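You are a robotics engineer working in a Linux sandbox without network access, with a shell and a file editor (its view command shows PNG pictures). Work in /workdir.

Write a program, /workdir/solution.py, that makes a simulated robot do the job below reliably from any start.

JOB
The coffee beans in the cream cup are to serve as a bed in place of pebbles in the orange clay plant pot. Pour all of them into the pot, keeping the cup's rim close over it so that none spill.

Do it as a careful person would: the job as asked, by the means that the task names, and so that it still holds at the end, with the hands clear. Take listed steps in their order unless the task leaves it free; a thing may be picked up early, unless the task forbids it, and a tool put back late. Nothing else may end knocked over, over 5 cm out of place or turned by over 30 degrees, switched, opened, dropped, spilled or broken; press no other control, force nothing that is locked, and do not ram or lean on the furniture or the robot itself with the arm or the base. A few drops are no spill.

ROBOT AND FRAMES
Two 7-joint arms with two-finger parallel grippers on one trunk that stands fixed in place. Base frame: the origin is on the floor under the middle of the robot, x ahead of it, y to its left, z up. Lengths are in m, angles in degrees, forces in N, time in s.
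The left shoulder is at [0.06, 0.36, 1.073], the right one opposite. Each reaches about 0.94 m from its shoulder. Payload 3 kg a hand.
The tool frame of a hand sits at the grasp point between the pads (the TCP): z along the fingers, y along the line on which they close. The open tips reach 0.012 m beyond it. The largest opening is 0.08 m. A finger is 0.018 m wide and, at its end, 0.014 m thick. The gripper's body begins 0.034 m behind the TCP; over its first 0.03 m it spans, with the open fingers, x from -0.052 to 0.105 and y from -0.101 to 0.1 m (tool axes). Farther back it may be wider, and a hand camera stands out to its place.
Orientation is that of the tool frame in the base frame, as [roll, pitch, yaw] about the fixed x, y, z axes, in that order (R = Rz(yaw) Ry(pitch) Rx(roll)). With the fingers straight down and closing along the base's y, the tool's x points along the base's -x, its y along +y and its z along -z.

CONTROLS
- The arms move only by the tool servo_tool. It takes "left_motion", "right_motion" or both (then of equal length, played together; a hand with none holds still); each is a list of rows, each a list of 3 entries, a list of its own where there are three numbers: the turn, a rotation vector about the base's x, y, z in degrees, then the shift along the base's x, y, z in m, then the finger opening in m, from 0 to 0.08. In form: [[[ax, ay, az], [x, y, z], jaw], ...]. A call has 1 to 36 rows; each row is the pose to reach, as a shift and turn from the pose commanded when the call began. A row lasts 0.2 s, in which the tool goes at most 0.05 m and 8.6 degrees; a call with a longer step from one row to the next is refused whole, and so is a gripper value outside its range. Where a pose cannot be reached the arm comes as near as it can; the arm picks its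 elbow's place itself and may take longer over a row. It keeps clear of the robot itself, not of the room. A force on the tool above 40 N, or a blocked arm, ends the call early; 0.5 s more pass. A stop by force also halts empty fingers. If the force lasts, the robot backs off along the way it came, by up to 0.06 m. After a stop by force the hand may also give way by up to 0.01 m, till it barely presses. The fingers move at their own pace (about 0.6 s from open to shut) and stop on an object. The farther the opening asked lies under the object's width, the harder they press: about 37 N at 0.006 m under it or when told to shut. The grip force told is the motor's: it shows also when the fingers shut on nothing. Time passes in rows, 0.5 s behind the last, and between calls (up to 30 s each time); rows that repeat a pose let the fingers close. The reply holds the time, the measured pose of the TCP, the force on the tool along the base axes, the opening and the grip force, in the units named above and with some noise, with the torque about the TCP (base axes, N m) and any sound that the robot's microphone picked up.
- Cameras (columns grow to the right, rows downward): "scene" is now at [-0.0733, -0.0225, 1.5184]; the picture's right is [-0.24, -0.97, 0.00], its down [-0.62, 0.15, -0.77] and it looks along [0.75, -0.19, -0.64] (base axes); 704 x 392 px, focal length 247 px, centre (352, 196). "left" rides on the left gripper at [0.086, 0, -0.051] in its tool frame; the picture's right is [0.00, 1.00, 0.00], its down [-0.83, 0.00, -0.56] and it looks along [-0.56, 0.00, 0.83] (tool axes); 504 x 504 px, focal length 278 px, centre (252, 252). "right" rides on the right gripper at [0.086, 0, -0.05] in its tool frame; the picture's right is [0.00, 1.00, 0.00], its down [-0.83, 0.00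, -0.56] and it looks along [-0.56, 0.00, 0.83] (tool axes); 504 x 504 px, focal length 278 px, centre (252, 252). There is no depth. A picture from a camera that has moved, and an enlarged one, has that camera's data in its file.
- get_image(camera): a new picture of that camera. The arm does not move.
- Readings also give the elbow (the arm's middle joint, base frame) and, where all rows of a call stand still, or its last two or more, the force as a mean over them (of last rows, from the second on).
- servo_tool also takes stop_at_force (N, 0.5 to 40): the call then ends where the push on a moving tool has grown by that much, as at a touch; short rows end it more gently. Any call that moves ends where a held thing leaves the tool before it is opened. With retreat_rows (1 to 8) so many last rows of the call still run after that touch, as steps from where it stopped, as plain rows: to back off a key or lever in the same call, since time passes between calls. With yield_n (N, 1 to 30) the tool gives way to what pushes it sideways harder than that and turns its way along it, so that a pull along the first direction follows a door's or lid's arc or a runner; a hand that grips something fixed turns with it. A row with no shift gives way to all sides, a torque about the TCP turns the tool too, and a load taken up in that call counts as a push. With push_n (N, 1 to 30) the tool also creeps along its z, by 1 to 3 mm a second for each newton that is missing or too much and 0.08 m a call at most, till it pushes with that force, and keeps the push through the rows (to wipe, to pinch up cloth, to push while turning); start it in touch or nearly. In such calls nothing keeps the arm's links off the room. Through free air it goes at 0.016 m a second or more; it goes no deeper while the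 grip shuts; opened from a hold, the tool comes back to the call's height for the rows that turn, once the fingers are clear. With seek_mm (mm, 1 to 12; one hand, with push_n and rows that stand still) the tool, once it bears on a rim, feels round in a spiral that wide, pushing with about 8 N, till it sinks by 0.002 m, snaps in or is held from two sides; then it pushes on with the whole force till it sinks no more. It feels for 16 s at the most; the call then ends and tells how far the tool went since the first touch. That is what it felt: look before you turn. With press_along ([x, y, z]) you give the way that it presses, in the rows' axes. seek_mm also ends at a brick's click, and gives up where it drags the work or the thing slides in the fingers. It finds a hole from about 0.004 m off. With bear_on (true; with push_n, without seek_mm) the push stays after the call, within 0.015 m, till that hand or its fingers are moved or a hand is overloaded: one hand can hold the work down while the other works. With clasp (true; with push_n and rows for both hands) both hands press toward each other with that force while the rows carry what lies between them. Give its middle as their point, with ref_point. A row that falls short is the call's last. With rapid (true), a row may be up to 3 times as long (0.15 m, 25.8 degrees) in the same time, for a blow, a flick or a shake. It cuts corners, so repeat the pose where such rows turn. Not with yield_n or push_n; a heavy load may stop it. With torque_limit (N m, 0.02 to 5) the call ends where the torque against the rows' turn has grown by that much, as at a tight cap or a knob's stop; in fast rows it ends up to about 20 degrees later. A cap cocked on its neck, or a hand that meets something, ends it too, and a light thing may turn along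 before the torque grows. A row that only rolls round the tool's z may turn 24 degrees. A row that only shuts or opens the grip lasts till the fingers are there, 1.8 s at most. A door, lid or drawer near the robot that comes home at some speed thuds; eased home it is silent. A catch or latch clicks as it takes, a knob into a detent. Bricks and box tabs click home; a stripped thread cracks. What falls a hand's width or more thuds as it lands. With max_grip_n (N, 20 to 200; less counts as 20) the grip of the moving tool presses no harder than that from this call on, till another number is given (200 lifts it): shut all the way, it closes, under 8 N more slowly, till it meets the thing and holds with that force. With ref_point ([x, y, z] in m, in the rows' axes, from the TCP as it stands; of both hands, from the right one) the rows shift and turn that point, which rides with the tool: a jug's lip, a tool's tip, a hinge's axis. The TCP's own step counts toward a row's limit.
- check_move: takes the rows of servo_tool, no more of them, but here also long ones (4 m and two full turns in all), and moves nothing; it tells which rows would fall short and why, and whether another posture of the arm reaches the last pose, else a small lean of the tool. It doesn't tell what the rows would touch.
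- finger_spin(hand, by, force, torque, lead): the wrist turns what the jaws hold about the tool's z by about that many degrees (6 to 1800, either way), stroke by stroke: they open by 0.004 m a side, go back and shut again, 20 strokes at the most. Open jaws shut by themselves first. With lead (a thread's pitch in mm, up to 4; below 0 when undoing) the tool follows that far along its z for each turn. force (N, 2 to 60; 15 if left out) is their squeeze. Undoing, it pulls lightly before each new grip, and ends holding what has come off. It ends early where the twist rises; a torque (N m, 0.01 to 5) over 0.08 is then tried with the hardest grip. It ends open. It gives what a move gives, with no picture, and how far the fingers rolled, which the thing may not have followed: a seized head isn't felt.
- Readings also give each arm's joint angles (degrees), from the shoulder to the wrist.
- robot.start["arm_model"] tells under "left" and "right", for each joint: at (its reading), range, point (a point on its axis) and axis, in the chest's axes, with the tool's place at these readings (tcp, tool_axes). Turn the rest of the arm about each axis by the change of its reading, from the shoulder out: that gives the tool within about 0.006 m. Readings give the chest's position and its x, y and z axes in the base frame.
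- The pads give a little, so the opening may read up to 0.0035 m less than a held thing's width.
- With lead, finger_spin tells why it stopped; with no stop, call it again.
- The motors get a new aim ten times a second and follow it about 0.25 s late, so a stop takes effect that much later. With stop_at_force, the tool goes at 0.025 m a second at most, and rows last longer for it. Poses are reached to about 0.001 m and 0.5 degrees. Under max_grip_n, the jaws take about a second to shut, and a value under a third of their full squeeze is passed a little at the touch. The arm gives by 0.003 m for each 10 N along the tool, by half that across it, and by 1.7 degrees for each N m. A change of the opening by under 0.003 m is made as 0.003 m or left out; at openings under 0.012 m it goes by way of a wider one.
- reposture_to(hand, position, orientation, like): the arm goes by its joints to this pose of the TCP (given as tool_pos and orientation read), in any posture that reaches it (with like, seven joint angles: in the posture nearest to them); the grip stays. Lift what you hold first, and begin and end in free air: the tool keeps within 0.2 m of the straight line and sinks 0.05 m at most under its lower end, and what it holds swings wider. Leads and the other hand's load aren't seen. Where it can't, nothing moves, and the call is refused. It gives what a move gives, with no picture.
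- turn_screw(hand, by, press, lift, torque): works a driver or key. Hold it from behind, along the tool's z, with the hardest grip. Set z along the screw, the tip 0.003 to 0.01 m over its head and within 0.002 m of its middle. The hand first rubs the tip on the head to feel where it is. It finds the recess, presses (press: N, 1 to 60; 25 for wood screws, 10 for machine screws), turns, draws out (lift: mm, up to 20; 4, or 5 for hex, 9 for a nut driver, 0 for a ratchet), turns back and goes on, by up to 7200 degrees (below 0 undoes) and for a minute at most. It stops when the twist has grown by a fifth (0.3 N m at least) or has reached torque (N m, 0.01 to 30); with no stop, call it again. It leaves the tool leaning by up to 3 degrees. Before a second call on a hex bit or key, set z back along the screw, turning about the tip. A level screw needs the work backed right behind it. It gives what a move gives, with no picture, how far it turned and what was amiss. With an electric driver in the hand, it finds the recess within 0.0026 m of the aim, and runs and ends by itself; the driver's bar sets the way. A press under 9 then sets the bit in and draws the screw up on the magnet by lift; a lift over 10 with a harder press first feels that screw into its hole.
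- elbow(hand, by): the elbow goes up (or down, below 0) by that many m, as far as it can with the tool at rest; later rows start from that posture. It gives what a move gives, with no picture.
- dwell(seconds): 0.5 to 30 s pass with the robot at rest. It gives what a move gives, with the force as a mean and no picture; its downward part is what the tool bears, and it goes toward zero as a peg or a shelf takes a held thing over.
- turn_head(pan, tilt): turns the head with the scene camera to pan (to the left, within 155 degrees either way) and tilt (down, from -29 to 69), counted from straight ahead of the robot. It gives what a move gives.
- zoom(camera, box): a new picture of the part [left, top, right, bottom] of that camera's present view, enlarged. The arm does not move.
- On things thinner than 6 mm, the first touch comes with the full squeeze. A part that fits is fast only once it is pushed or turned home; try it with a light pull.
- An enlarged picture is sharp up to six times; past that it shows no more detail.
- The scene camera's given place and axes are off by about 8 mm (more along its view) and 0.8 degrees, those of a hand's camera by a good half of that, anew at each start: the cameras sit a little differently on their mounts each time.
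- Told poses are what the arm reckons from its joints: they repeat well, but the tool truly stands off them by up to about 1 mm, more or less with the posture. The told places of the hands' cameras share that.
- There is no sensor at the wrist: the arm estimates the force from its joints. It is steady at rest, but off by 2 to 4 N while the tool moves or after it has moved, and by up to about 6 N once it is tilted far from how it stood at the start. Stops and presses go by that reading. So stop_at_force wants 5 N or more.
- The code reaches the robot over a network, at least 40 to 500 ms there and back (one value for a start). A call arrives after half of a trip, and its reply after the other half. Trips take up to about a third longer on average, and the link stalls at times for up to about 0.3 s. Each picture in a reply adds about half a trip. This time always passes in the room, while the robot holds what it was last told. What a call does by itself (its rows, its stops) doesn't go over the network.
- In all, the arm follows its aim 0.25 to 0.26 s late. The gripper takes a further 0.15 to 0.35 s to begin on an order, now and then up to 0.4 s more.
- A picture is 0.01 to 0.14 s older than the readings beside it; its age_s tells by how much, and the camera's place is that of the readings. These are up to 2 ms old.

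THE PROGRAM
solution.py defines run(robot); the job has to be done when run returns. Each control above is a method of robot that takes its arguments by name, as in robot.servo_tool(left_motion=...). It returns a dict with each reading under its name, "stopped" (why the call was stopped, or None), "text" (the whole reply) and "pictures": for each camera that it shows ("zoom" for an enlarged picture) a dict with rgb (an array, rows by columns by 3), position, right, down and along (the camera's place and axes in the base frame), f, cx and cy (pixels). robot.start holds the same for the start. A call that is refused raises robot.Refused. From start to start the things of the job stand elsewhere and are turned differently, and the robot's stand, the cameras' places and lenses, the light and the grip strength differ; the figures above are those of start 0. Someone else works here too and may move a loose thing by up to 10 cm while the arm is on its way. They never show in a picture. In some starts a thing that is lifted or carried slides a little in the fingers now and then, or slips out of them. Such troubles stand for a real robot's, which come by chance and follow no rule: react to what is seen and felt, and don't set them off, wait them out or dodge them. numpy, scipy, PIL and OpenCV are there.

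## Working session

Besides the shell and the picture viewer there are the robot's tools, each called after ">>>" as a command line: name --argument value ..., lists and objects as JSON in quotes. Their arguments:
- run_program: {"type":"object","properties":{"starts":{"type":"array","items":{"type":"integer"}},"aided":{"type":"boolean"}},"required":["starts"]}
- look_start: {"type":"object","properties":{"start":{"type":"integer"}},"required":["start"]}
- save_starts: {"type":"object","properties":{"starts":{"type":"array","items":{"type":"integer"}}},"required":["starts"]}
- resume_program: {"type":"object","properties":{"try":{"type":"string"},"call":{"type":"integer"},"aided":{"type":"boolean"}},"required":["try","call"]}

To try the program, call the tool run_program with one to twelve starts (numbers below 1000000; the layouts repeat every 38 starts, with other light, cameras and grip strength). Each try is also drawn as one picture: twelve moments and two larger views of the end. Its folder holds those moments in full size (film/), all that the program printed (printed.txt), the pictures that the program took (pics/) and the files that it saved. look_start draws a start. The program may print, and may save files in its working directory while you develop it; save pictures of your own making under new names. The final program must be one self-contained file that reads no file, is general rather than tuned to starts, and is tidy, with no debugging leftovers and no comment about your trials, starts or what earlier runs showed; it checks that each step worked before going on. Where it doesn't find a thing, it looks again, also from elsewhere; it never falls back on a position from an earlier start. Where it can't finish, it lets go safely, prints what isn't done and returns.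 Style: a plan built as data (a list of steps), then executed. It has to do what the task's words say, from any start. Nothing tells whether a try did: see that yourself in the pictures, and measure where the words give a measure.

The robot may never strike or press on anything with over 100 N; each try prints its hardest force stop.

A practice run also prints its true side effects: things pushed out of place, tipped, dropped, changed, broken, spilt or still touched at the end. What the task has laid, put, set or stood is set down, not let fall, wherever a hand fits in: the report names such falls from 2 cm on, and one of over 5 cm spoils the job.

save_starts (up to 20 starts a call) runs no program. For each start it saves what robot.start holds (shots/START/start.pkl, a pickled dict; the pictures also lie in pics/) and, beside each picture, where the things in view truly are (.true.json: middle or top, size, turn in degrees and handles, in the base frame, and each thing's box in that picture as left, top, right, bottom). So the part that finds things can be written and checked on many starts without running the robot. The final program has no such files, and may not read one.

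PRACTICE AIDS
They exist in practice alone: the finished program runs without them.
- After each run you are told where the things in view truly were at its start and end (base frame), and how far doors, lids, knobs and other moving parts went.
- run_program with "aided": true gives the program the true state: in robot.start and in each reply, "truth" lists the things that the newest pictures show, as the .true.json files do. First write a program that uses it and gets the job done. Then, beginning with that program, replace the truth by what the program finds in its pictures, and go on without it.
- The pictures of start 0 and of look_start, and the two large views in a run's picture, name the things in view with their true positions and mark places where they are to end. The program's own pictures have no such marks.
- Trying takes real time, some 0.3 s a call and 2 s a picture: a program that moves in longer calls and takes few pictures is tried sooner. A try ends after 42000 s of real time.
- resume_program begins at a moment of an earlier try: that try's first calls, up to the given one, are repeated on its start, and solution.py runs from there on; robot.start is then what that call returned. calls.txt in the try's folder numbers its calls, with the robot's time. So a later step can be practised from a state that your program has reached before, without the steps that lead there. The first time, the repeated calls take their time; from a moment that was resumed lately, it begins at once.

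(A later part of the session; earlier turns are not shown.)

```bash
cd /workdir; for s in 40 41; do echo == $s; cut -c1-175 runs/006_start$s/notes.txt | grep -v ' svz\? \| liftL \| sc ' | sed 's/None \[\]//' ; done; echo == 43; head -24 runs/006_start43/notes.txt | cut -c1-175 | grep -v ' svz\? '
```

```text
== 40
4.1 err [-0.1 -0.1 -0.3] [12.0, -40.4, -5.1, 100.3, -3.6, 120.1, -21.0] F [0.4, -0.8, -0.2] [0.14, 0.03, -0.15] 0.0799 0.2 
6.8 err [-0.8  0.1  0.6] [13.7, -40.6, -5.7, 100.2, -4.2, 120.2, -46.5] F [1.7, 0.0, 0.9] [0.11, 0.12, -0.09] 0.0799 0.1 
[-5.7156e+01  2.7719e+01 -1.7906e+01  1.5356e+01  4.3710e+00 -1.1342e+01
 -0.0000e+00 -3.0000e-03  1.0000e-03  0.0000e+00  0.0000e+00  2.0000e-03] [ 33.  31.   3.  88. -73.  64. -70.] 0.19372348616222174 [0.9 1.5 2.8 2.1 1.6 1. ]
[[ 32.  19.   4.  86. -67.  69. -83.]] [29.8, 19.5, 6.7, 85.8, -67.8, 70.3, -82.8]
    high cup [0.811, -0.104, 1.0] tilt 0 in tool [-150.   -29.8  178.4] pot [0.66, 0.15, 1.004]
20.1 err [-0.2 -0.3  0.2] [30.9, 31.0, 5.0, 87.8, -73.8, 64.7, -69.4] F [-2.0, 1.0, 0.8] [-0.22, 0.11, 0.04] 0.0799 0.0 
    standoff cup [0.811, -0.104, 1.0] tilt 0 in tool [-1.940e+01  1.000e-01  1.053e+02] pot [0.66, 0.15, 1.004]
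21.9 err [-0.  -0.5  0.3] [28.6, 34.7, 3.6, 84.9, -74.9, 61.1, -69.7] F [-1.9, 1.8, -0.5] [-0.2, 0.05, -0.02] 0.0799 0.0 
    near cup [0.811, -0.104, 1.0] tilt 0 in tool [-19.5  -0.2  60.2] pot [0.66, 0.15, 1.004]
24.2 err [-0.2 -0.7 -0.7] [26.6, 38.7, 2.4, 81.1, -75.4, 58.7, -70.2] F [-1.8, 1.3, -0.6] [-0.29, 0.17, 0.07] 0.0799 0.0 
26.1 err [0.6 0.3 0.5] [26.6, 38.7, 2.4, 81.1, -75.6, 58.4, -70.5] F [-2.6, 1.8, -0.9] [-0.3, 0.06, 0.06] 0.074 21.6 
    shut cup [0.812, -0.104, 1.001] tilt 0 in tool [-18.5  -0.1  20.5] pot [0.66, 0.15, 1.004]
28.7 err [-0.8  0.8  0.2] [26.7, 37.5, 2.5, 81.2, -75.2, 59.0, -71.7] F [-1.9, 1.9, 1.0] [-0.33, -0.06, 0.02] 0.074 21.8 
    lift1 cup [0.811, -0.104, 1.0] tilt 0 in tool [-31.9  -0.1  28. ] pot [0.66, 0.15, 1.004]
31.6 err [ 0.5 -0.5 -0.7] [26.1, 33.0, 3.7, 77.9, -70.8, 62.1, -79.9] F [-2.2, 2.7, -2.2] [-0.36, 0.05, -0.12] 0.074 21.7 
    lift2 cup [0.812, -0.106, 1.082] tilt 1 in tool [-31.7  -0.6  28.8] pot [0.66, 0.15, 1.004]
37.9 err [-0.8  0.9  1.3] [48.8, 36.5, 12.4, 72.0, -72.5, 76.4, -76.2] F [-0.9, 2.2, 1.4] [-0.24, 0.07, -0.06] 0.0736 21.7 
    over cup [0.621, 0.184, 1.087] tilt 7 in tool [-25.4   1.2  34.4] pot [0.605, 0.262, 1.004]
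42.9 err [ 1.7 -1.8  7.6] [25.3, 33.8, 29.6, 73.5, -29.4, 60.7, -93.3] F [-0.2, -4.2, 9.8] [0.21, -0.17, -0.11] 0.074 21.8 
    t50 cup [0.613, 0.194, 1.078] tilt 30 in tool [-12.7  -3.1  36.7] pot [0.602, 0.274, 1.004]
45.5 err [-0.9  1.4 -8.6] [17.5, 40.2, 36.8, 67.6, -13.3, 64.8, -101.7] F [-0.1, -0.8, -1.8] [-0.07, -0.13, 0.1] 0.0747 21.9 
    t70 cup [0.614, 0.194, 1.067] tilt 47 in tool [-11.1  -4.5  35.3] pot [0.593, 0.291, 1.004]
48.8 err [ 0.4 -0.4  0.6] [6.3, 48.7, 46.6, 62.7, 7.3, 67.5, -105.1] F [-0.6, -1.2, -0.5] [-0.1, -0.31, -0.07] 0.0747 22.3 
    t100 cup [0.632, 0.186, 1.085] tilt 76 in tool [-10.6  -4.6  36. ] pot [0.593, 0.291, 1.004]
52.1 err [-0.7 -0.2 -0.5] [-4.5, 58.4, 56.9, 65.2, 26.0, 66.4, -108.6] F [-1.0, -0.4, 0.0] [-0.16, -0.26, 0.01] 0.0736 21.8 
    t130 cup [0.669, 0.148, 1.053] tilt 22 in tool [41.8  1.6 23.9] pot [0.593, 0.291, 1.004]
58.3 err [0.3 0.2 0.5] [49.7, 36.8, 11.1, 71.6, -71.6, 76.4, -76.9] F [-2.5, 1.2, -2.5] [-0.18, 0.0, -0.04] 0.0736 22.0 
    up cup [0.632, 0.179, 1.094] tilt 23 in tool [-13.4   0.9  40.3] pot [0.593, 0.291, 1.004]
63.4 err [-0.6  0.4 -0.8] [28.8, 37.5, -0.5, 81.3, -73.6, 57.8, -71.4] F [-1.6, 1.6, -1.5] [-0.15, 0.13, -0.03] 0.0736 21.8 
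64.7 err [-0.2  0.2 17.8] [28.8, 37.6, -0.5, 81.2, -73.4, 57.8, -71.7] F [-1.7, 1.5, -0.2] [-0.16, 0.06, -0.01] 0.0736 21.6 stopped in row 3 (right hand): the force on the too
    down cup [0.826, -0.118, 1.01] tilt 23 in tool [-13.    1.7  40.4] pot [0.593, 0.291, 1.004]
67.0 err [-0.1  0.   0. ] [28.8, 37.6, -0.5, 81.2, -73.4, 57.8, -71.6] F [-1.9, 1.5, 0.0] [-0.18, 0.08, -0.03] 0.0799 0.2 
69.3 err [ 0.4  0.1 -0.1] [33.6, 31.2, 1.6, 87.4, -71.9, 64.0, -70.2] F [-0.6, 0.3, -0.3] [-0.12, -0.05, 0.04] 0.0799 0.1 
71.2 err [-0.6  0.1  0.2] [32.7, 18.9, 2.9, 86.6, -66.8, 68.8, -82.9] F [-2.0, 0.6, -1.1] [-0.24, -0.09, 0.08] 0.0799 0.0 
    end cup [0.834, -0.123, 1.006] tilt 11 in tool [-131.   -29.   202.6] pot [0.593, 0.291, 1.004]
== 41
4.5 err [-0.2  0.2 -0.1] [5.7, -40.3, -2.3, 100.4, -1.9, 119.7, -19.1] F [2.0, -1.9, -1.6] [0.22, 0.07, 0.2] 0.0799 0.0 
7.0 err [0.2 0.3 0.2] [33.4, -42.7, -13.2, 99.9, -10.5, 121.5, -34.6] F [-0.4, 1.3, 0.7] [-0.25, -0.09, 0.08] 0.0799 0.0 
[-5.1960e+01  2.6494e+01 -1.7427e+01  9.3110e+00  9.3910e+00 -2.1562e+01
  2.0000e-03 -0.0000e+00  0.0000e+00  1.0000e-03  0.0000e+00  1.0000e-03] [ 12.  41.  40.  83. -96.  73. -71.] 0.1596650164176576 [0.9 2.2 1.2 2.3 1.7 1. ]
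[[  6.  29.  46.  83. -86.  75. -83.]] [8.8, 27.8, 42.5, 82.2, -84.4, 74.4, -83.4]
    high cup [0.81, -0.001, 1.0] tilt 0 in tool [-149.1  -28.6  180.6] pot [0.6, 0.2, 1.004]
20.6 err [-0.  -0.2  0.4] [13.3, 39.9, 37.5, 83.2, -93.8, 71.8, -71.0] F [1.5, 1.5, 0.4] [-0.26, -0.05, -0.1] 0.0799 0.2 
    standoff cup [0.81, -0.001, 1.0] tilt 0 in tool [-1.93e+01  1.00e-01  1.05e+02] pot [0.6, 0.2, 1.004]
22.3 err [-0.1 -0.6 -0.2] [13.1, 44.2, 35.0, 78.6, -96.0, 68.9, -72.0] F [0.5, 0.5, 0.0] [-0.12, -0.21, -0.05] 0.0799 0.1 
    near cup [0.81, -0.001, 1.0] tilt 0 in tool [-19.4  -0.6  59.6] pot [0.6, 0.2, 1.004]
24.5 err [ 0.1  0.7 -1.1] [13.1, 48.7, 33.0, 73.1, -97.3, 66.2, -73.6] F [0.5, 1.2, 0.1] [-0.08, -0.12, -0.08] 0.0799 0.1 
26.4 err [-0.1 -0.3  0.2] [13.0, 48.6, 33.2, 72.9, -96.6, 66.3, -74.0] F [0.0, 1.2, -1.0] [-0.25, -0.33, -0.11] 0.0732 36.5 
    shut cup [0.81, -0.001, 1.0] tilt 0 in tool [-19.2  -0.3  20. ] pot [0.6, 0.2, 1.004]
27.9 err [ 0.  -0.3  0.2] [12.8, 47.4, 33.2, 73.1, -96.1, 66.1, -75.0] F [1.2, 1.1, -2.7] [-0.19, -0.22, -0.11] 0.0732 36.8 
    lift1 cup [0.81, -0.001, 1.014] tilt 0 in tool [-19.9  -0.3  20.1] pot [0.6, 0.2, 1.004]
29.6 err [  0.   -0.5 -23.6] [11.7, 44.8, 36.3, 70.7, -93.7, 68.4, -80.6] F [1.6, 1.5, -1.0] [-0.23, -0.22, -0.02] 0.0531 0.0 stopped in row 5 (right hand): the held thing lef
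    lift2 cup [0.804, 0.003, 1.0] tilt 0 in tool [-88.3  -1.5  46.3] pot [0.6, 0.2, 1.004]
35.6 err [-0.2  0.5 -0.3] [36.0, 41.1, 42.1, 74.6, -90.2, 87.5, -73.5] F [1.2, 0.4, 0.7] [-0.04, -0.15, -0.08] 0.0 28.8 
    over cup [0.804, 0.003, 1.0] tilt 0 in tool [ 33.6 146.4 341.1] pot [0.6, 0.2, 1.004]
40.5 err [-0.2 -0.4  0.3] [10.6, 44.8, 63.6, 76.1, -55.1, 69.2, -86.8] F [-0.6, 1.4, 0.6] [-0.32, -0.15, 0.05] 0.0 28.2 
    t50 cup [0.804, 0.003, 1.0] tilt 0 in tool [280.5 164.8 149.8] pot [0.6, 0.2, 1.004]
42.9 err [-0.   0.  -0.2] [6.1, 53.6, 71.0, 68.9, -43.2, 72.3, -93.1] F [0.5, 1.3, 1.4] [-0.23, -0.07, 0.08] 0.0 28.8 
    t70 cup [0.804, 0.003, 1.0] tilt 0 in tool [311.6 139.2  39.8] pot [0.6, 0.2, 1.004]
46.3 err [ 0.5 -0.5  0.3] [-0.1, 64.6, 77.9, 64.9, -26.8, 69.4, -90.2] F [-0.4, 0.9, 1.3] [-0.22, 0.13, 0.37] 0.0 28.9 
    t100 cup [0.804, 0.003, 1.0] tilt 0 in tool [ 294.8   48.1 -104.3] pot [0.6, 0.2, 1.004]
49.5 err [-0.   0.1  0.2] [-10.8, 78.3, 87.4, 74.8, -15.1, 56.1, -87.9] F [-1.2, 2.8, 3.0] [-0.26, -0.07, 0.21] 0.0 28.5 
    t130 cup [0.804, 0.003, 1.0] tilt 0 in tool [ 205.3  -42.8 -199.4] pot [0.6, 0.2, 1.004]
55.5 err [-0.6  0.6 -0.2] [36.4, 40.8, 41.4, 74.7, -89.8, 87.1, -73.4] F [0.8, 2.2, 0.6] [-0.13, 0.07, -0.13] 0.0 28.5 
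    up cup [0.804, 0.003, 1.0] tilt 0 in tool [ 34.1 147.1 341.2] pot [0.6, 0.2, 1.004]
60.7 err [0.5 0.3 0.1] [12.7, 47.8, 33.7, 72.8, -96.4, 66.4, -75.4] F [0.1, 1.3, 0.9] [-0.25, -0.1, -0.04] 0.0 29.4 
61.9 err [ 0.5  0.1 18.6] [12.7, 47.7, 33.6, 72.8, -96.2, 66.4, -75.4] F [0.7, 1.2, 0.3] [-0.22, -0.04, -0.12] 0.0 28.7 stopped in row 3 (right hand): the force on the tool ch
    down cup [0.804, 0.003, 1.0] tilt 0 in tool [-35.5  -0.8  19.7] pot [0.6, 0.2, 1.004]
68.5 err [-0.1  0.   5.6] [12.7, 47.4, 33.7, 72.7, -96.1, 66.4, -75.7] F [0.8, 1.1, 7.8] [-0.24, 0.09, 0.06] 0.0421 0.0 
70.8 err [-0.1 -0.4 -5.7] [15.1, 39.8, 35.1, 83.1, -92.8, 71.4, -70.5] F [1.5, 0.5, -2.3] [-0.14, -0.24, 0.06] 0.0424 0.0 
72.6 err [ 0.  -0.5 -0.9] [9.9, 27.1, 40.5, 82.4, -83.1, 73.4, -83.5] F [0.3, 0.6, -2.9] [-0.35, -0.18, -0.01] 0.0426 0.0 
    end cup [0.714, 0.016, 1.168] tilt 0 in tool [-39.6  -1.4  21.3] pot [0.6, 0.2, 1.004]
== 43
4.8 err [  45.7 -168.5  -43.5] [44.8, -31.9, -8.4, 102.7, -4.6, 108.9, -3.8] F [-1.2, -2.9, -0.2] [0.34, -0.11, 0.12] 0.0801 0.0 stopped in row 11 (left hand): the arm was blo
6.4 err [0.  0.7 0.2] [0.7, -40.2, -0.1, 100.4, -0.3, 119.6, 2.4] F [0.9, -2.5, -0.2] [0.23, 0.17, 0.04] 0.0801 0.0 None []
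[ 6.7959e+01  2.1158e+01  2.7426e+01  1.9931e+01  4.8589e+01  5.1793e+01
 -2.0000e-03 -1.0000e-03  3.5000e-02  7.0000e-03  1.0000e-03  1.2000e-02] [-34.  21. -18. 106.  76.  83.  54.] 0.5766543316253145 [0.9 2.1 1.3 5.2 0.8 1. ]
[[-34.   9. -20. 103.  71.  89.  68.]] [-30.7, 9.1, -23.9, 103.0, 71.5, 89.6, 67.5]
    high cup [0.657, -0.648, 1.0] tilt 0 in tool [-151.    20.5  177.6] pot [0.531, -0.38, 1.004]
19.4 err [0.6 0.3 0.6] [-33.9, 20.9, -17.7, 106.4, 76.2, 83.1, 53.5] F [-1.4, -1.1, -1.1] [-0.09, -0.08, 0.14] 0.0801 0.1 None []
    standoff cup [0.657, -0.648, 1.0] tilt 0 in tool [-19.9  -0.2 102.6] pot [0.531, -0.38, 1.004]
20.7 err [-0.7  0.4 -0.6] [-31.3, 22.0, -15.6, 107.3, 79.1, 78.9, 53.1] F [-2.2, -1.3, -2.4] [0.11, -0.2, -0.08] 0.0801 0.0 None []
    near cup [0.657, -0.648, 1.0] tilt 0 in tool [-18.8   0.7  57.9] pot [0.531, -0.38, 1.004]
22.8 err [0.4 0.1 0.7] [-29.1, 23.6, -13.7, 106.6, 81.4, 75.5, 52.9] F [-0.7, -2.3, -2.5] [0.21, -0.16, 0.19] 0.0801 0.1 None []
24.6 err [-0.2 -0.4 -0.3] [-29.1, 23.7, -13.7, 106.6, 81.3, 75.5, 52.9] F [-0.5, -2.8, -1.0] [0.17, -0.08, 0.27] 0.0742 35.6 None []
    shut cup [0.657, -0.648, 1.0] tilt 0 in tool [-18.9  -0.1  18.2] pot [0.531, -0.38, 1.004]
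25.9 err [-0.3 -0.1  0. ] [-29.0, 22.2, -13.9, 106.4, 80.5, 75.8, 54.3] F [-1.0, -2.6, -3.5] [0.24, -0.06, 0.1] 0.0742 35.9 None []
    lift1 cup [0.657, -0.648, 1.017] tilt 0 in tool [-18.6   0.1  18. ] pot [0.531, -0.38, 1.004]
28.7 err [-0.1 -0.2  0.1] [-29.6, 11.4, -15.6, 109.1, 75.6, 78.9, 61.9] F [-1.8, -1.4, -2.8] [0.08, -0.01, 0.02] 0.0742 36.1 None []
    lift2 cup [0.623, -0.648, 1.109] tilt 0 in tool [-19.1   0.6  18.2] pot [0.531, -0.38, 1.004]
    liftL cup [0.623, -0.648, 1.109] tilt 0 in tool [-19.1   0.6  18.2] pot [0.531, -0.38, 1.004]
```

```bash
cd /workdir && ls && wc -l src/*.py aid_main.py && cat src/a_head.py src/b_arm.py
```

```text
aid_main.py
cat.py
fitik.py
geo.py
kin.py
lib.py
mont.py
ovl.py
pics
runs
s1.txt
s2.txt
shots
showlog.py
solution.py
src
start0
stats.py
study.py
summ.py
t_pad.py
t_see.py
v
   78 src/a_head.py
   98 src/b_arm.py
  219 src/c_plan.py
  271 src/d_see.py
   66 aid_main.py
  732 total
"""Pour the coffee beans from the cream cup into the orange clay pot."""
from dataclasses import dataclass, field

import cv2
import numpy as np
from scipy import ndimage
from scipy.optimize import least_squares
from scipy.spatial.transform import Rotation

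# Sizes of the things (m).
CUP_R, CUP_H = 0.0375, 0.080
POT_R, POT_FOOT_R, POT_H = 0.0495, 0.033, 0.088
TOP_LENGTH, TOP_DEPTH = 0.68, 0.46      # the tool chest's top
# The wall cabinet and its drawer handles, as boxes from the middle of the top (along, back, up).
CABINET = (([-0.26, 0.098, 0.140], [0.28, 1.0, 1.0]), ([-0.23, 0.080, 0.168], [0.25, 1.0, 1.0]))

HANDS = ("left", "right")
OPEN = 0.08
UP = np.array([0.0, 0.0, 1.0])


class Trouble(Exception):
    """A step did not work."""


# ---------------------------------------------------------------- geometry

def spin(axis, angle):
    """Rotation matrices about a coordinate axis (0, 1, 2) for an array of angles in degrees."""
    angle = np.radians(np.asarray(angle, float))
    i, j = (axis + 1) % 3, (axis + 2) % 3
    turn = np.zeros(angle.shape + (3, 3))
    turn[..., axis, axis] = 1
    turn[..., i, i] = turn[..., j, j] = np.cos(angle)
    turn[..., j, i] = np.sin(angle)
    turn[..., i, j] = -np.sin(angle)
    return turn


def apply(turn, vector):
    return (turn @ np.asarray(vector)[..., None])[..., 0]


def inverse(turn):
    return np.swapaxes(turn, -1, -2)


def unit(vector):
    return vector / np.linalg.norm(vector, axis=-1, keepdims=True)


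def bearing(vector):
    return np.degrees(np.arctan2(vector[..., 1], vector[..., 0]))


def circle(radius, count, height=0.0):
    angle = np.arange(count) * 2 * np.pi / count
    return np.stack([radius * np.cos(angle), radius * np.sin(angle), np.full(count, height)], -1)


def side_grip(heading, slant):
    """Tool axes that point along a heading, slanted down, jaws level and camera on top."""
    level = np.array([[0.0, 0.0, 1.0], [0.0, -1.0, 0.0], [1.0, 0.0, 0.0]])
    return spin(2, heading) @ spin(1, slant) @ level


def box_distance(points, low, high):
    gap = np.maximum(np.asarray(low) - points, points - np.asarray(high))
    return np.linalg.norm(np.maximum(gap, 0), axis=-1) + np.minimum(gap.max(-1), 0)


def cylinder_distance(points, rim, radius):
    """Distance from an upright solid cylinder whose top has its middle at rim."""
    out = np.linalg.norm(points[..., :2] - rim[:2], axis=-1) - radius
    over = points[..., 2] - rim[2]
    return np.hypot(np.maximum(out, 0), np.maximum(over, 0)) + np.minimum(np.maximum(out, over), 0)


# ---------------------------------------------------------------- the arm

def hand_balls():
    """Balls (x, y, z, radius) in the tool frame that cover the open hand and its camera."""
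    balls = [(0, y, -0.053, 0.020) for y in np.linspace(-0.085, 0.085, 11)]
    balls += [(0, y, -0.078, 0.030) for y in np.linspace(-0.076, 0.076, 7)]
    for side in (-1, 1):
        balls += [(0, side * 0.046, 0.003, 0.011), (0, side * 0.050, -0.012, 0.011),
                  (0, side * 0.056, -0.027, 0.012), (0, side * 0.065, -0.125, 0.028),
                  (-0.040, side * 0.010, -0.066, 0.016), (-0.040, side * 0.010, -0.088, 0.016)]
    balls += [(0.091, 0, -0.059, 0.020), (0.066, 0, -0.075, 0.011), (0.045, 0, -0.088, 0.011),
              (0, 0, -0.135, 0.046), (0, 0, -0.175, 0.046), (0, 0, -0.210, 0.048), (0, 0, -0.245, 0.048)]
    return np.array(balls)


HAND_BALLS = hand_balls()


class Arm:
    """Kinematics of one arm for whole batches of joint angles (radians)."""

    def __init__(self, start, hand):
        model = start["arm_model"][hand]
        chest, axes = np.array(start["chest position"]), np.array(start["chest axes"])
        self.hand = hand
        self.home = np.radians(model["at"])
        self.low, self.high = np.radians(model["range"]).T
        self.points = np.array(model["point"]) @ axes + chest
        self.axes = unit(np.array(model["axis"]) @ axes)
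        self.tcp = np.array(model["tcp"]) @ axes + chest
        self.tool = Rotation.from_matrix((np.array(model["tool_axes"]) @ axes).T).as_matrix()
        self.shoulder = self.points[0]
        self.side = np.sign(self.shoulder[1])
        self.cross = np.array([np.cross(np.eye(3), axis) for axis in self.axes])
        self.balls = self.link_balls()

    def link_balls(self):
        """For the links from the upper arm to the wrist: joint number -> balls at the home posture."""
        shoulder, upper, elbow, wrist = self.points[[1, 2, 3, 4]]
        along = -self.side * self.axes[4]
        bulge = -self.side * self.axes[5]
        hinge = self.axes[3]
        return {
            2: np.array([[*(shoulder + k * (upper - shoulder)), 0.065] for k in (0.45, 0.75)]
                        + [[*(elbow + k * hinge), 0.06] for k in (-0.06, 0.06)]),
            3: np.array([[*(wrist - k * along), 0.06] for k in (0.33, 0.27)]),
            4: np.array([[*(wrist - back * along + out * bulge), radius] for back, out, radius in (
                (0.22, 0.0, 0.057), (0.18, 0.05, 0.045), (0.13, 0.08, 0.034), (0.07, 0.09, 0.036),
                (0.0, 0.082, 0.052), (0.0, 0.035, 0.055), (0.0, -0.005, 0.052))]),
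            5: np.array([[*((wrist + self.tcp - 0.21 * self.tool[:, 2]) / 2), 0.05]]),
        }

    def forward(self, q):
        """Tool place, tool axes, Jacobian and link balls."""
        turn, shift = np.broadcast_to(np.eye(3), (len(q), 3, 3)), np.zeros((len(q), 3))
        points, axes, balls = [], [], []
        for i, cross in enumerate(self.cross):
            angle = (q[:, i] - self.home[i])[:, None, None]
            points.append(turn @ self.points[i] + shift)
            axes.append(turn @ self.axes[i])
            turn = turn @ (np.eye(3) + np.sin(angle) * cross + (1 - np.cos(angle)) * (cross @ cross))
            shift = points[-1] - turn @ self.points[i]
            if i in self.balls:
                balls.append(self.balls[i][:, :3] @ inverse(turn) + shift[:, None])
        place = turn @ self.tcp + shift
        points, axes = np.stack(points, 1), np.stack(axes, 1)
        jacobian = inverse(np.concatenate([np.cross(axes, place[:, None] - points), axes], 2))
        return place, turn @ self.tool, jacobian, np.concatenate(balls, 1)

    @property
    def radii(self):
        return np.concatenate([balls[:, 3] for balls in self.balls.values()])

    def all_balls(self, q):
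        """Middles and radii of the balls that cover the arm with its hand."""
        place, turn, _, links = self.forward(q)
        hand = HAND_BALLS[:, :3] @ inverse(turn) + place[:, None]
        return np.concatenate([links, hand], 1), np.r_[self.radii, HAND_BALLS[:, 3]]

    def follow(self, q, place, turn, rounds):
        """Reach a pose by the least joint motion, as the robot does; also gives the miss (m) and link balls."""
        for left in range(rounds, -1, -1):
            now, axes, jacobian, balls = self.forward(q)
            twist = 0.5 * np.cross(axes, turn, axis=-2).sum(-1)
            if left == 0:
                off = np.linalg.norm(axes - turn, axis=(-2, -1))
                return q, np.linalg.norm(place - now, axis=-1) + 0.1 * off, balls
            error = np.concatenate([place - now, twist], -1)
            square = jacobian @ inverse(jacobian) + 1e-4 * np.eye(6)
            step = (inverse(jacobian) @ np.linalg.solve(square, error[..., None]))[..., 0]
            step *= np.minimum(1, 0.6 / (np.abs(step).max(-1, keepdims=True) + 1e-9))
            q = np.clip(q + step, self.low, self.high)

    def spare(self, q):
        """Degrees left to the nearest joint limit."""
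        return np.degrees(np.minimum(q - self.low, self.high - q).min(-1))
```

```bash
cd /workdir && cat src/c_plan.py
```

```text
# ---------------------------------------------------------------- the room

CELL = 0.005


@dataclass
class Room:
    """What the arm has to keep clear of."""
    middle: np.ndarray            # of the chest's top
    axes: np.ndarray              # columns: along the wall, toward the wall, up
    clutter: np.ndarray = None    # distances from the other things on the top, on a grid
    parked: tuple = None          # balls of the idle arm

    GRID_LOW = np.array([-0.42, -0.31, 0.0])
    GRID_SHAPE = (168, 124, 46)

    def local(self, points):
        return (points - self.middle) @ self.axes

    def grid(self):
        """Middles of the grid's cells in the base frame."""
        cells = np.stack(np.indices(self.GRID_SHAPE), -1)
        return (self.GRID_LOW + (cells + 0.5) * CELL) @ self.axes.T + self.middle

    def set_clutter(self, filled):
        outside = ndimage.distance_transform_edt(~filled) if filled.any() else np.full(filled.shape, 99.0)
        self.clutter = CELL * (outside - ndimage.distance_transform_edt(filled) - 0.5)

    def distance(self, points):
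        """Distance from the wall, its cabinet and the other things."""
        local = self.local(points)
        wall = TOP_DEPTH / 2 + 0.005 - local[..., 1]
        cabinet = np.minimum(*(box_distance(local, *box) for box in CABINET))
        cells = ((local - self.GRID_LOW) / CELL).astype(int)
        inside = np.clip(cells, 0, np.array(self.GRID_SHAPE) - 1)
        things = self.clutter[inside[..., 0], inside[..., 1], inside[..., 2]]
        return np.minimum(np.minimum(wall, cabinet), things)

    def clearance(self, points, radii, solids=()):
        """Least gap of balls from the room and from upright cylinders (rim, radius)."""
        half = np.array([TOP_LENGTH / 2 + 0.05, TOP_DEPTH / 2 + 0.035])
        gap = np.minimum(self.distance(points), box_distance(self.local(points), [*-half, -1.0], [*half, 0.008]))
        for rim, radius in solids:
            gap = np.minimum(gap, cylinder_distance(points, rim, radius))
        return (gap - radii).min(-1)

    def robot_clearance(self, points, radii):
        """Least gap of balls from the robot's head mast and idle arm."""
        gap = box_distance(points, [-0.25, -0.10, 0.0], [0.0, 0.10, 1.65])
        if self.parked is not None:
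            middles, sizes = self.parked
            square = (points ** 2).sum(-1)[..., None] - 2 * points @ middles.T + (middles ** 2).sum(-1)
            gap = np.minimum(gap, (np.sqrt(np.maximum(square, 0)) - sizes).min(-1))
        return (gap - radii).min(-1)


# ---------------------------------------------------------------- motion planning

FULL_TILT = 130.0
TILTS = np.linspace(0, FULL_TILT, 14)
STAND_OFF = 0.085     # the hand waits this far back from its grip
RIM_GAP = 0.008       # between the tilted cup and the pot's rim
CUP_POINTS = np.concatenate([circle(CUP_R, 10, -depth) for depth in (0, CUP_H / 2, CUP_H)])

# A way of doing the job is a row of these numbers, each within its range (degrees, m).
CHOICES = {
    "heading": (-75, 75),        # of the grip, from the line between shoulder and cup
    "slant": (12, 50),           # of the fingers below the level
    "lip": (-85, 85),            # where on the rim the beans leave, from the side far from the hand
    "carry_turn": (-100, 100),   # about the vertical, on the way to the pot
    "early_turn": (-100, 100),   # about the vertical, in the first half of the tilt
    "late_turn": (-110, 110),    # and in the second half
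    "aim_x": (-0.016, 0.016),    # of the lip, from the pot's middle
    "aim_y": (-0.016, 0.016),
    "draw_out": (0.0, 0.08),     # away from the wall while the cup is lifted
    "keep_out": (0.0, 0.06),     # away from the wall until it is well tilted
    "extra_gap": (0.0, 0.018),   # more height of the lip
    "extra_lift": (0.0, 0.06),   # more height while carrying
}
LOWEST, HIGHEST = np.array(list(CHOICES.values()), float).T


def named(rows):
    return dict(zip(CHOICES, np.moveaxis(rows, -1, 0)))


def grip_in_cup(slant):
    """Tool place and axes in the cup's frame (origin in the middle of its rim), with the palm just clear."""
    angle = np.radians(slant)
    depth = np.interp(slant, [12, 30, 50], [0.018, 0.013, 0.010])
    short = np.maximum(CUP_R - (0.0315 - depth * np.sin(angle)) / np.cos(angle), 0.0)
    return np.stack([-short, 0 * short, -depth], -1), side_grip(0 * slant, slant)


def pouring_pose(way, heading, room, pot, tilt):
    """Place and axes of the cup, tilted with its lip close over the pot; heading is that of the standing cup."""
    half = 65.0
    toward = (heading + way["carry_turn"] + way["lip"] + way["early_turn"] * min(tilt / half, 1)
              + way["late_turn"] * max(tilt / half - 1, 0))
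    turn = spin(2, toward) @ spin(1, tilt) @ spin(2, -way["lip"])
    ahead = spin(2, toward)[..., 0]
    before = np.interp(tilt, [0, 50, 90, 120], [0.024, 0.022, 0.014, 0.008])
    aim = np.stack([way["aim_x"], way["aim_y"], 0 * way["aim_x"]], -1) - before * ahead
    aside = -np.multiply.outer(way["keep_out"] * np.interp(tilt, [20, 55], [1, 0]), room.axes[:, 1])
    overlap = POT_R + (aim * ahead).sum(-1) + np.maximum((aside * ahead).sum(-1), 0)
    cosine, sine = np.cos(np.radians(tilt)), np.sin(np.radians(tilt))
    rise = max(cosine, 0) * np.minimum(CUP_H, overlap / max(sine, 1e-6))
    height = RIM_GAP + way["extra_gap"] + rise + way["extra_lift"] * max(1 - tilt / 40, 0)
    lip = pot + aim + aside + height[..., None] * UP
    return lip - apply(turn, CUP_R * spin(2, way["lip"])[..., 0]), turn


def lift_poses(way, heading, room, cup, pot):
    """Poses of the upright cup from where it stands up to the carrying height."""
    over, _ = pouring_pose(way, heading, room, pot, 0.0)
    out = -np.multiply.outer(way["draw_out"], room.axes[:, 1])
    rise = (over[..., 2:] - cup[2]) * UP
    return [(cup + a * out + b * rise, spin(2, heading)) for a, b in ((0, 0.15), (0.5, 0.25), (1, 0.4), (1, 0.7), (1, 1))]


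def carry_poses(way, heading, room, raised, pot):
    """Poses of the upright cup from its raised place across to the pot."""
    over, _ = pouring_pose(way, heading, room, pot, 0.0)
    return [(raised + share * (over - raised), spin(2, heading + share * way["carry_turn"]))
            for share in np.linspace(0, 1, 9)[1:]]


def tool_pose(cup_pose, hold):
    return cup_pose[0] + apply(cup_pose[1], hold[0]), cup_pose[1] @ hold[1]


def rehearse(arm, room, pot, q, poses, hold, bare=0):
    """Run through poses of the cup (the first few with an empty hand); margins are 1 when ample, 0 when used up."""
    count = len(q)
    gap, own, spare, bend = (np.full(count, 999.0) for _ in range(4))
    miss, jump, travel = (np.zeros(count) for _ in range(3))
    radii = np.r_[arm.radii, HAND_BALLS[:, 3]]
    for k, pose in enumerate(poses):
        place, turn = tool_pose(pose, hold)
        after, off, links = arm.follow(q, place, turn, 3)
        step = np.degrees(np.abs(after - q).max(-1))
        q, miss, jump, travel = after, np.maximum(miss, off), np.maximum(jump, step), travel + step
        balls = np.concatenate([links, HAND_BALLS[:, :3] @ inverse(turn) + place[:, None]], 1)
        gap = np.minimum(gap, room.clearance(balls, radii, [(pot, POT_R)]))
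        own = np.minimum(own, room.robot_clearance(balls[:, ::3], radii[::3]))
        if k >= bare:
            shell = CUP_POINTS @ inverse(pose[1]) + pose[0][:, None]
            to_pot = cylinder_distance(shell, pot, POT_R) + 0.012
            gap = np.minimum(gap, np.minimum(room.distance(shell), to_pot).min(-1))
        spare, bend = np.minimum(spare, arm.spare(q)), np.minimum(bend, np.degrees(q[:, 3]))
    margins = np.stack([(gap - 0.004) / 0.018, (own - 0.03) / 0.05, (spare - 2) / 14, (bend - 33) / 14,
                        (42 - jump) / 20, np.maximum(1 - miss / 0.002, -2 - 10 * miss)], -1)
    return margins, travel


def cost_of(way, margins, travel):
    lack = np.maximum(1 - margins, 0)
    return (np.minimum(lack ** 2, 2 * lack) @ [3, 1, 1, 1, 1, 1] + 3 * (margins.min(-1) < 0) + travel / 1000
            + ((way["slant"] - 28) / 40) ** 2 + (way["late_turn"] / 250) ** 2 + (way["carry_turn"] / 300) ** 2
            + (way["aim_x"] ** 2 + way["aim_y"] ** 2) / 0.018 ** 2 + way["extra_gap"] / 0.03
            + (way["extra_lift"] + way["draw_out"] + way["keep_out"]) / 0.3)


def evolve(judge, rows, q, rng, rounds=7, keep=30, brood=12, jiggle=0.25):
    """Improve random ways by selection; judge(rows, q) gives costs, margins and the postures that it used."""
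    cost, margins, q = judge(rows, q)
    for k in range(rounds):
        best = np.argsort(cost)[:keep]
        rows, q, cost, margins = rows[best], q[best], cost[best], margins[best]
        scale = 0.75 ** k * rng.uniform(0.2, 1.2, (keep * brood, 1))
        young = np.repeat(rows, brood, 0)
        young = np.clip(young + 0.14 * scale * (HIGHEST - LOWEST) * rng.normal(size=young.shape), LOWEST, HIGHEST)
        young_q = np.repeat(q, brood, 0) + jiggle * 2 * scale * rng.normal(size=(keep * brood, 7))
        young_cost, young_margins, young_q = judge(young, young_q)
        rows, q = np.concatenate([rows, young]), np.concatenate([q, young_q])
        cost, margins = np.r_[cost, young_cost], np.concatenate([margins, young_margins])
    best = np.argmin(cost)
    return rows[best], q[best], cost[best], margins[best]


def random_ways(rng, count):
    rows = rng.uniform(LOWEST, HIGHEST, (count, len(CHOICES)))
    rows[:, -6:] *= rng.uniform(0, 1, (count, 1))
    return rows


def plan_grip(arm, room, cup, pot, rng):
    """Choose a grip and a posture from which the whole pour can be made."""
    line = bearing(cup - arm.shoulder)

    def lay_out(rows):
        way = named(rows)
        heading, hold = line + way["heading"], grip_in_cup(way["slant"])
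        upright = spin(2, heading)
        back = -STAND_OFF * (upright @ hold[1])[..., 2]
        poses = [(cup + share * back, upright) for share in (1, 0.5, 0)] + lift_poses(way, heading, room, cup, pot)
        poses += carry_poses(way, heading, room, poses[-1][0], pot)
        return way, hold, poses + [pouring_pose(way, heading, room, pot, tilt) for tilt in TILTS[1:]]

    def judge(rows, q):
        way, hold, poses = lay_out(rows)
        q = arm.follow(np.clip(q, arm.low, arm.high), *tool_pose(poses[0], hold), 12)[0]
        margins, travel = rehearse(arm, room, pot, q, poses, hold, bare=2)
        return cost_of(way, margins, travel), margins, q

    rows = random_ways(rng, 20000)
    _, hold, poses = lay_out(rows)
    strain = np.zeros(len(rows))
    for pose in [poses[2]] + poses[-14::3] + poses[-1:]:
        place, turn = tool_pose(pose, hold)
        balls = HAND_BALLS[::2, :3] @ inverse(turn) + place[:, None]
        strain += np.maximum(0.01 - room.clearance(balls, HAND_BALLS[::2, 3], [(pot, POT_R)]), 0)
        strain += np.maximum(np.linalg.norm(place - 0.21 * turn[..., 2] - arm.shoulder, axis=-1) - 0.74, 0)
    rows = rows[np.argsort(strain)[:2000]]
    q = rng.uniform(np.radians([-60, -60, -90, 50, -160, -20, -200]), np.radians([100, 80, 90, 150, 160, 90, 110]),
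                    (len(rows), 7))
    return evolve(judge, rows, q, rng)
```

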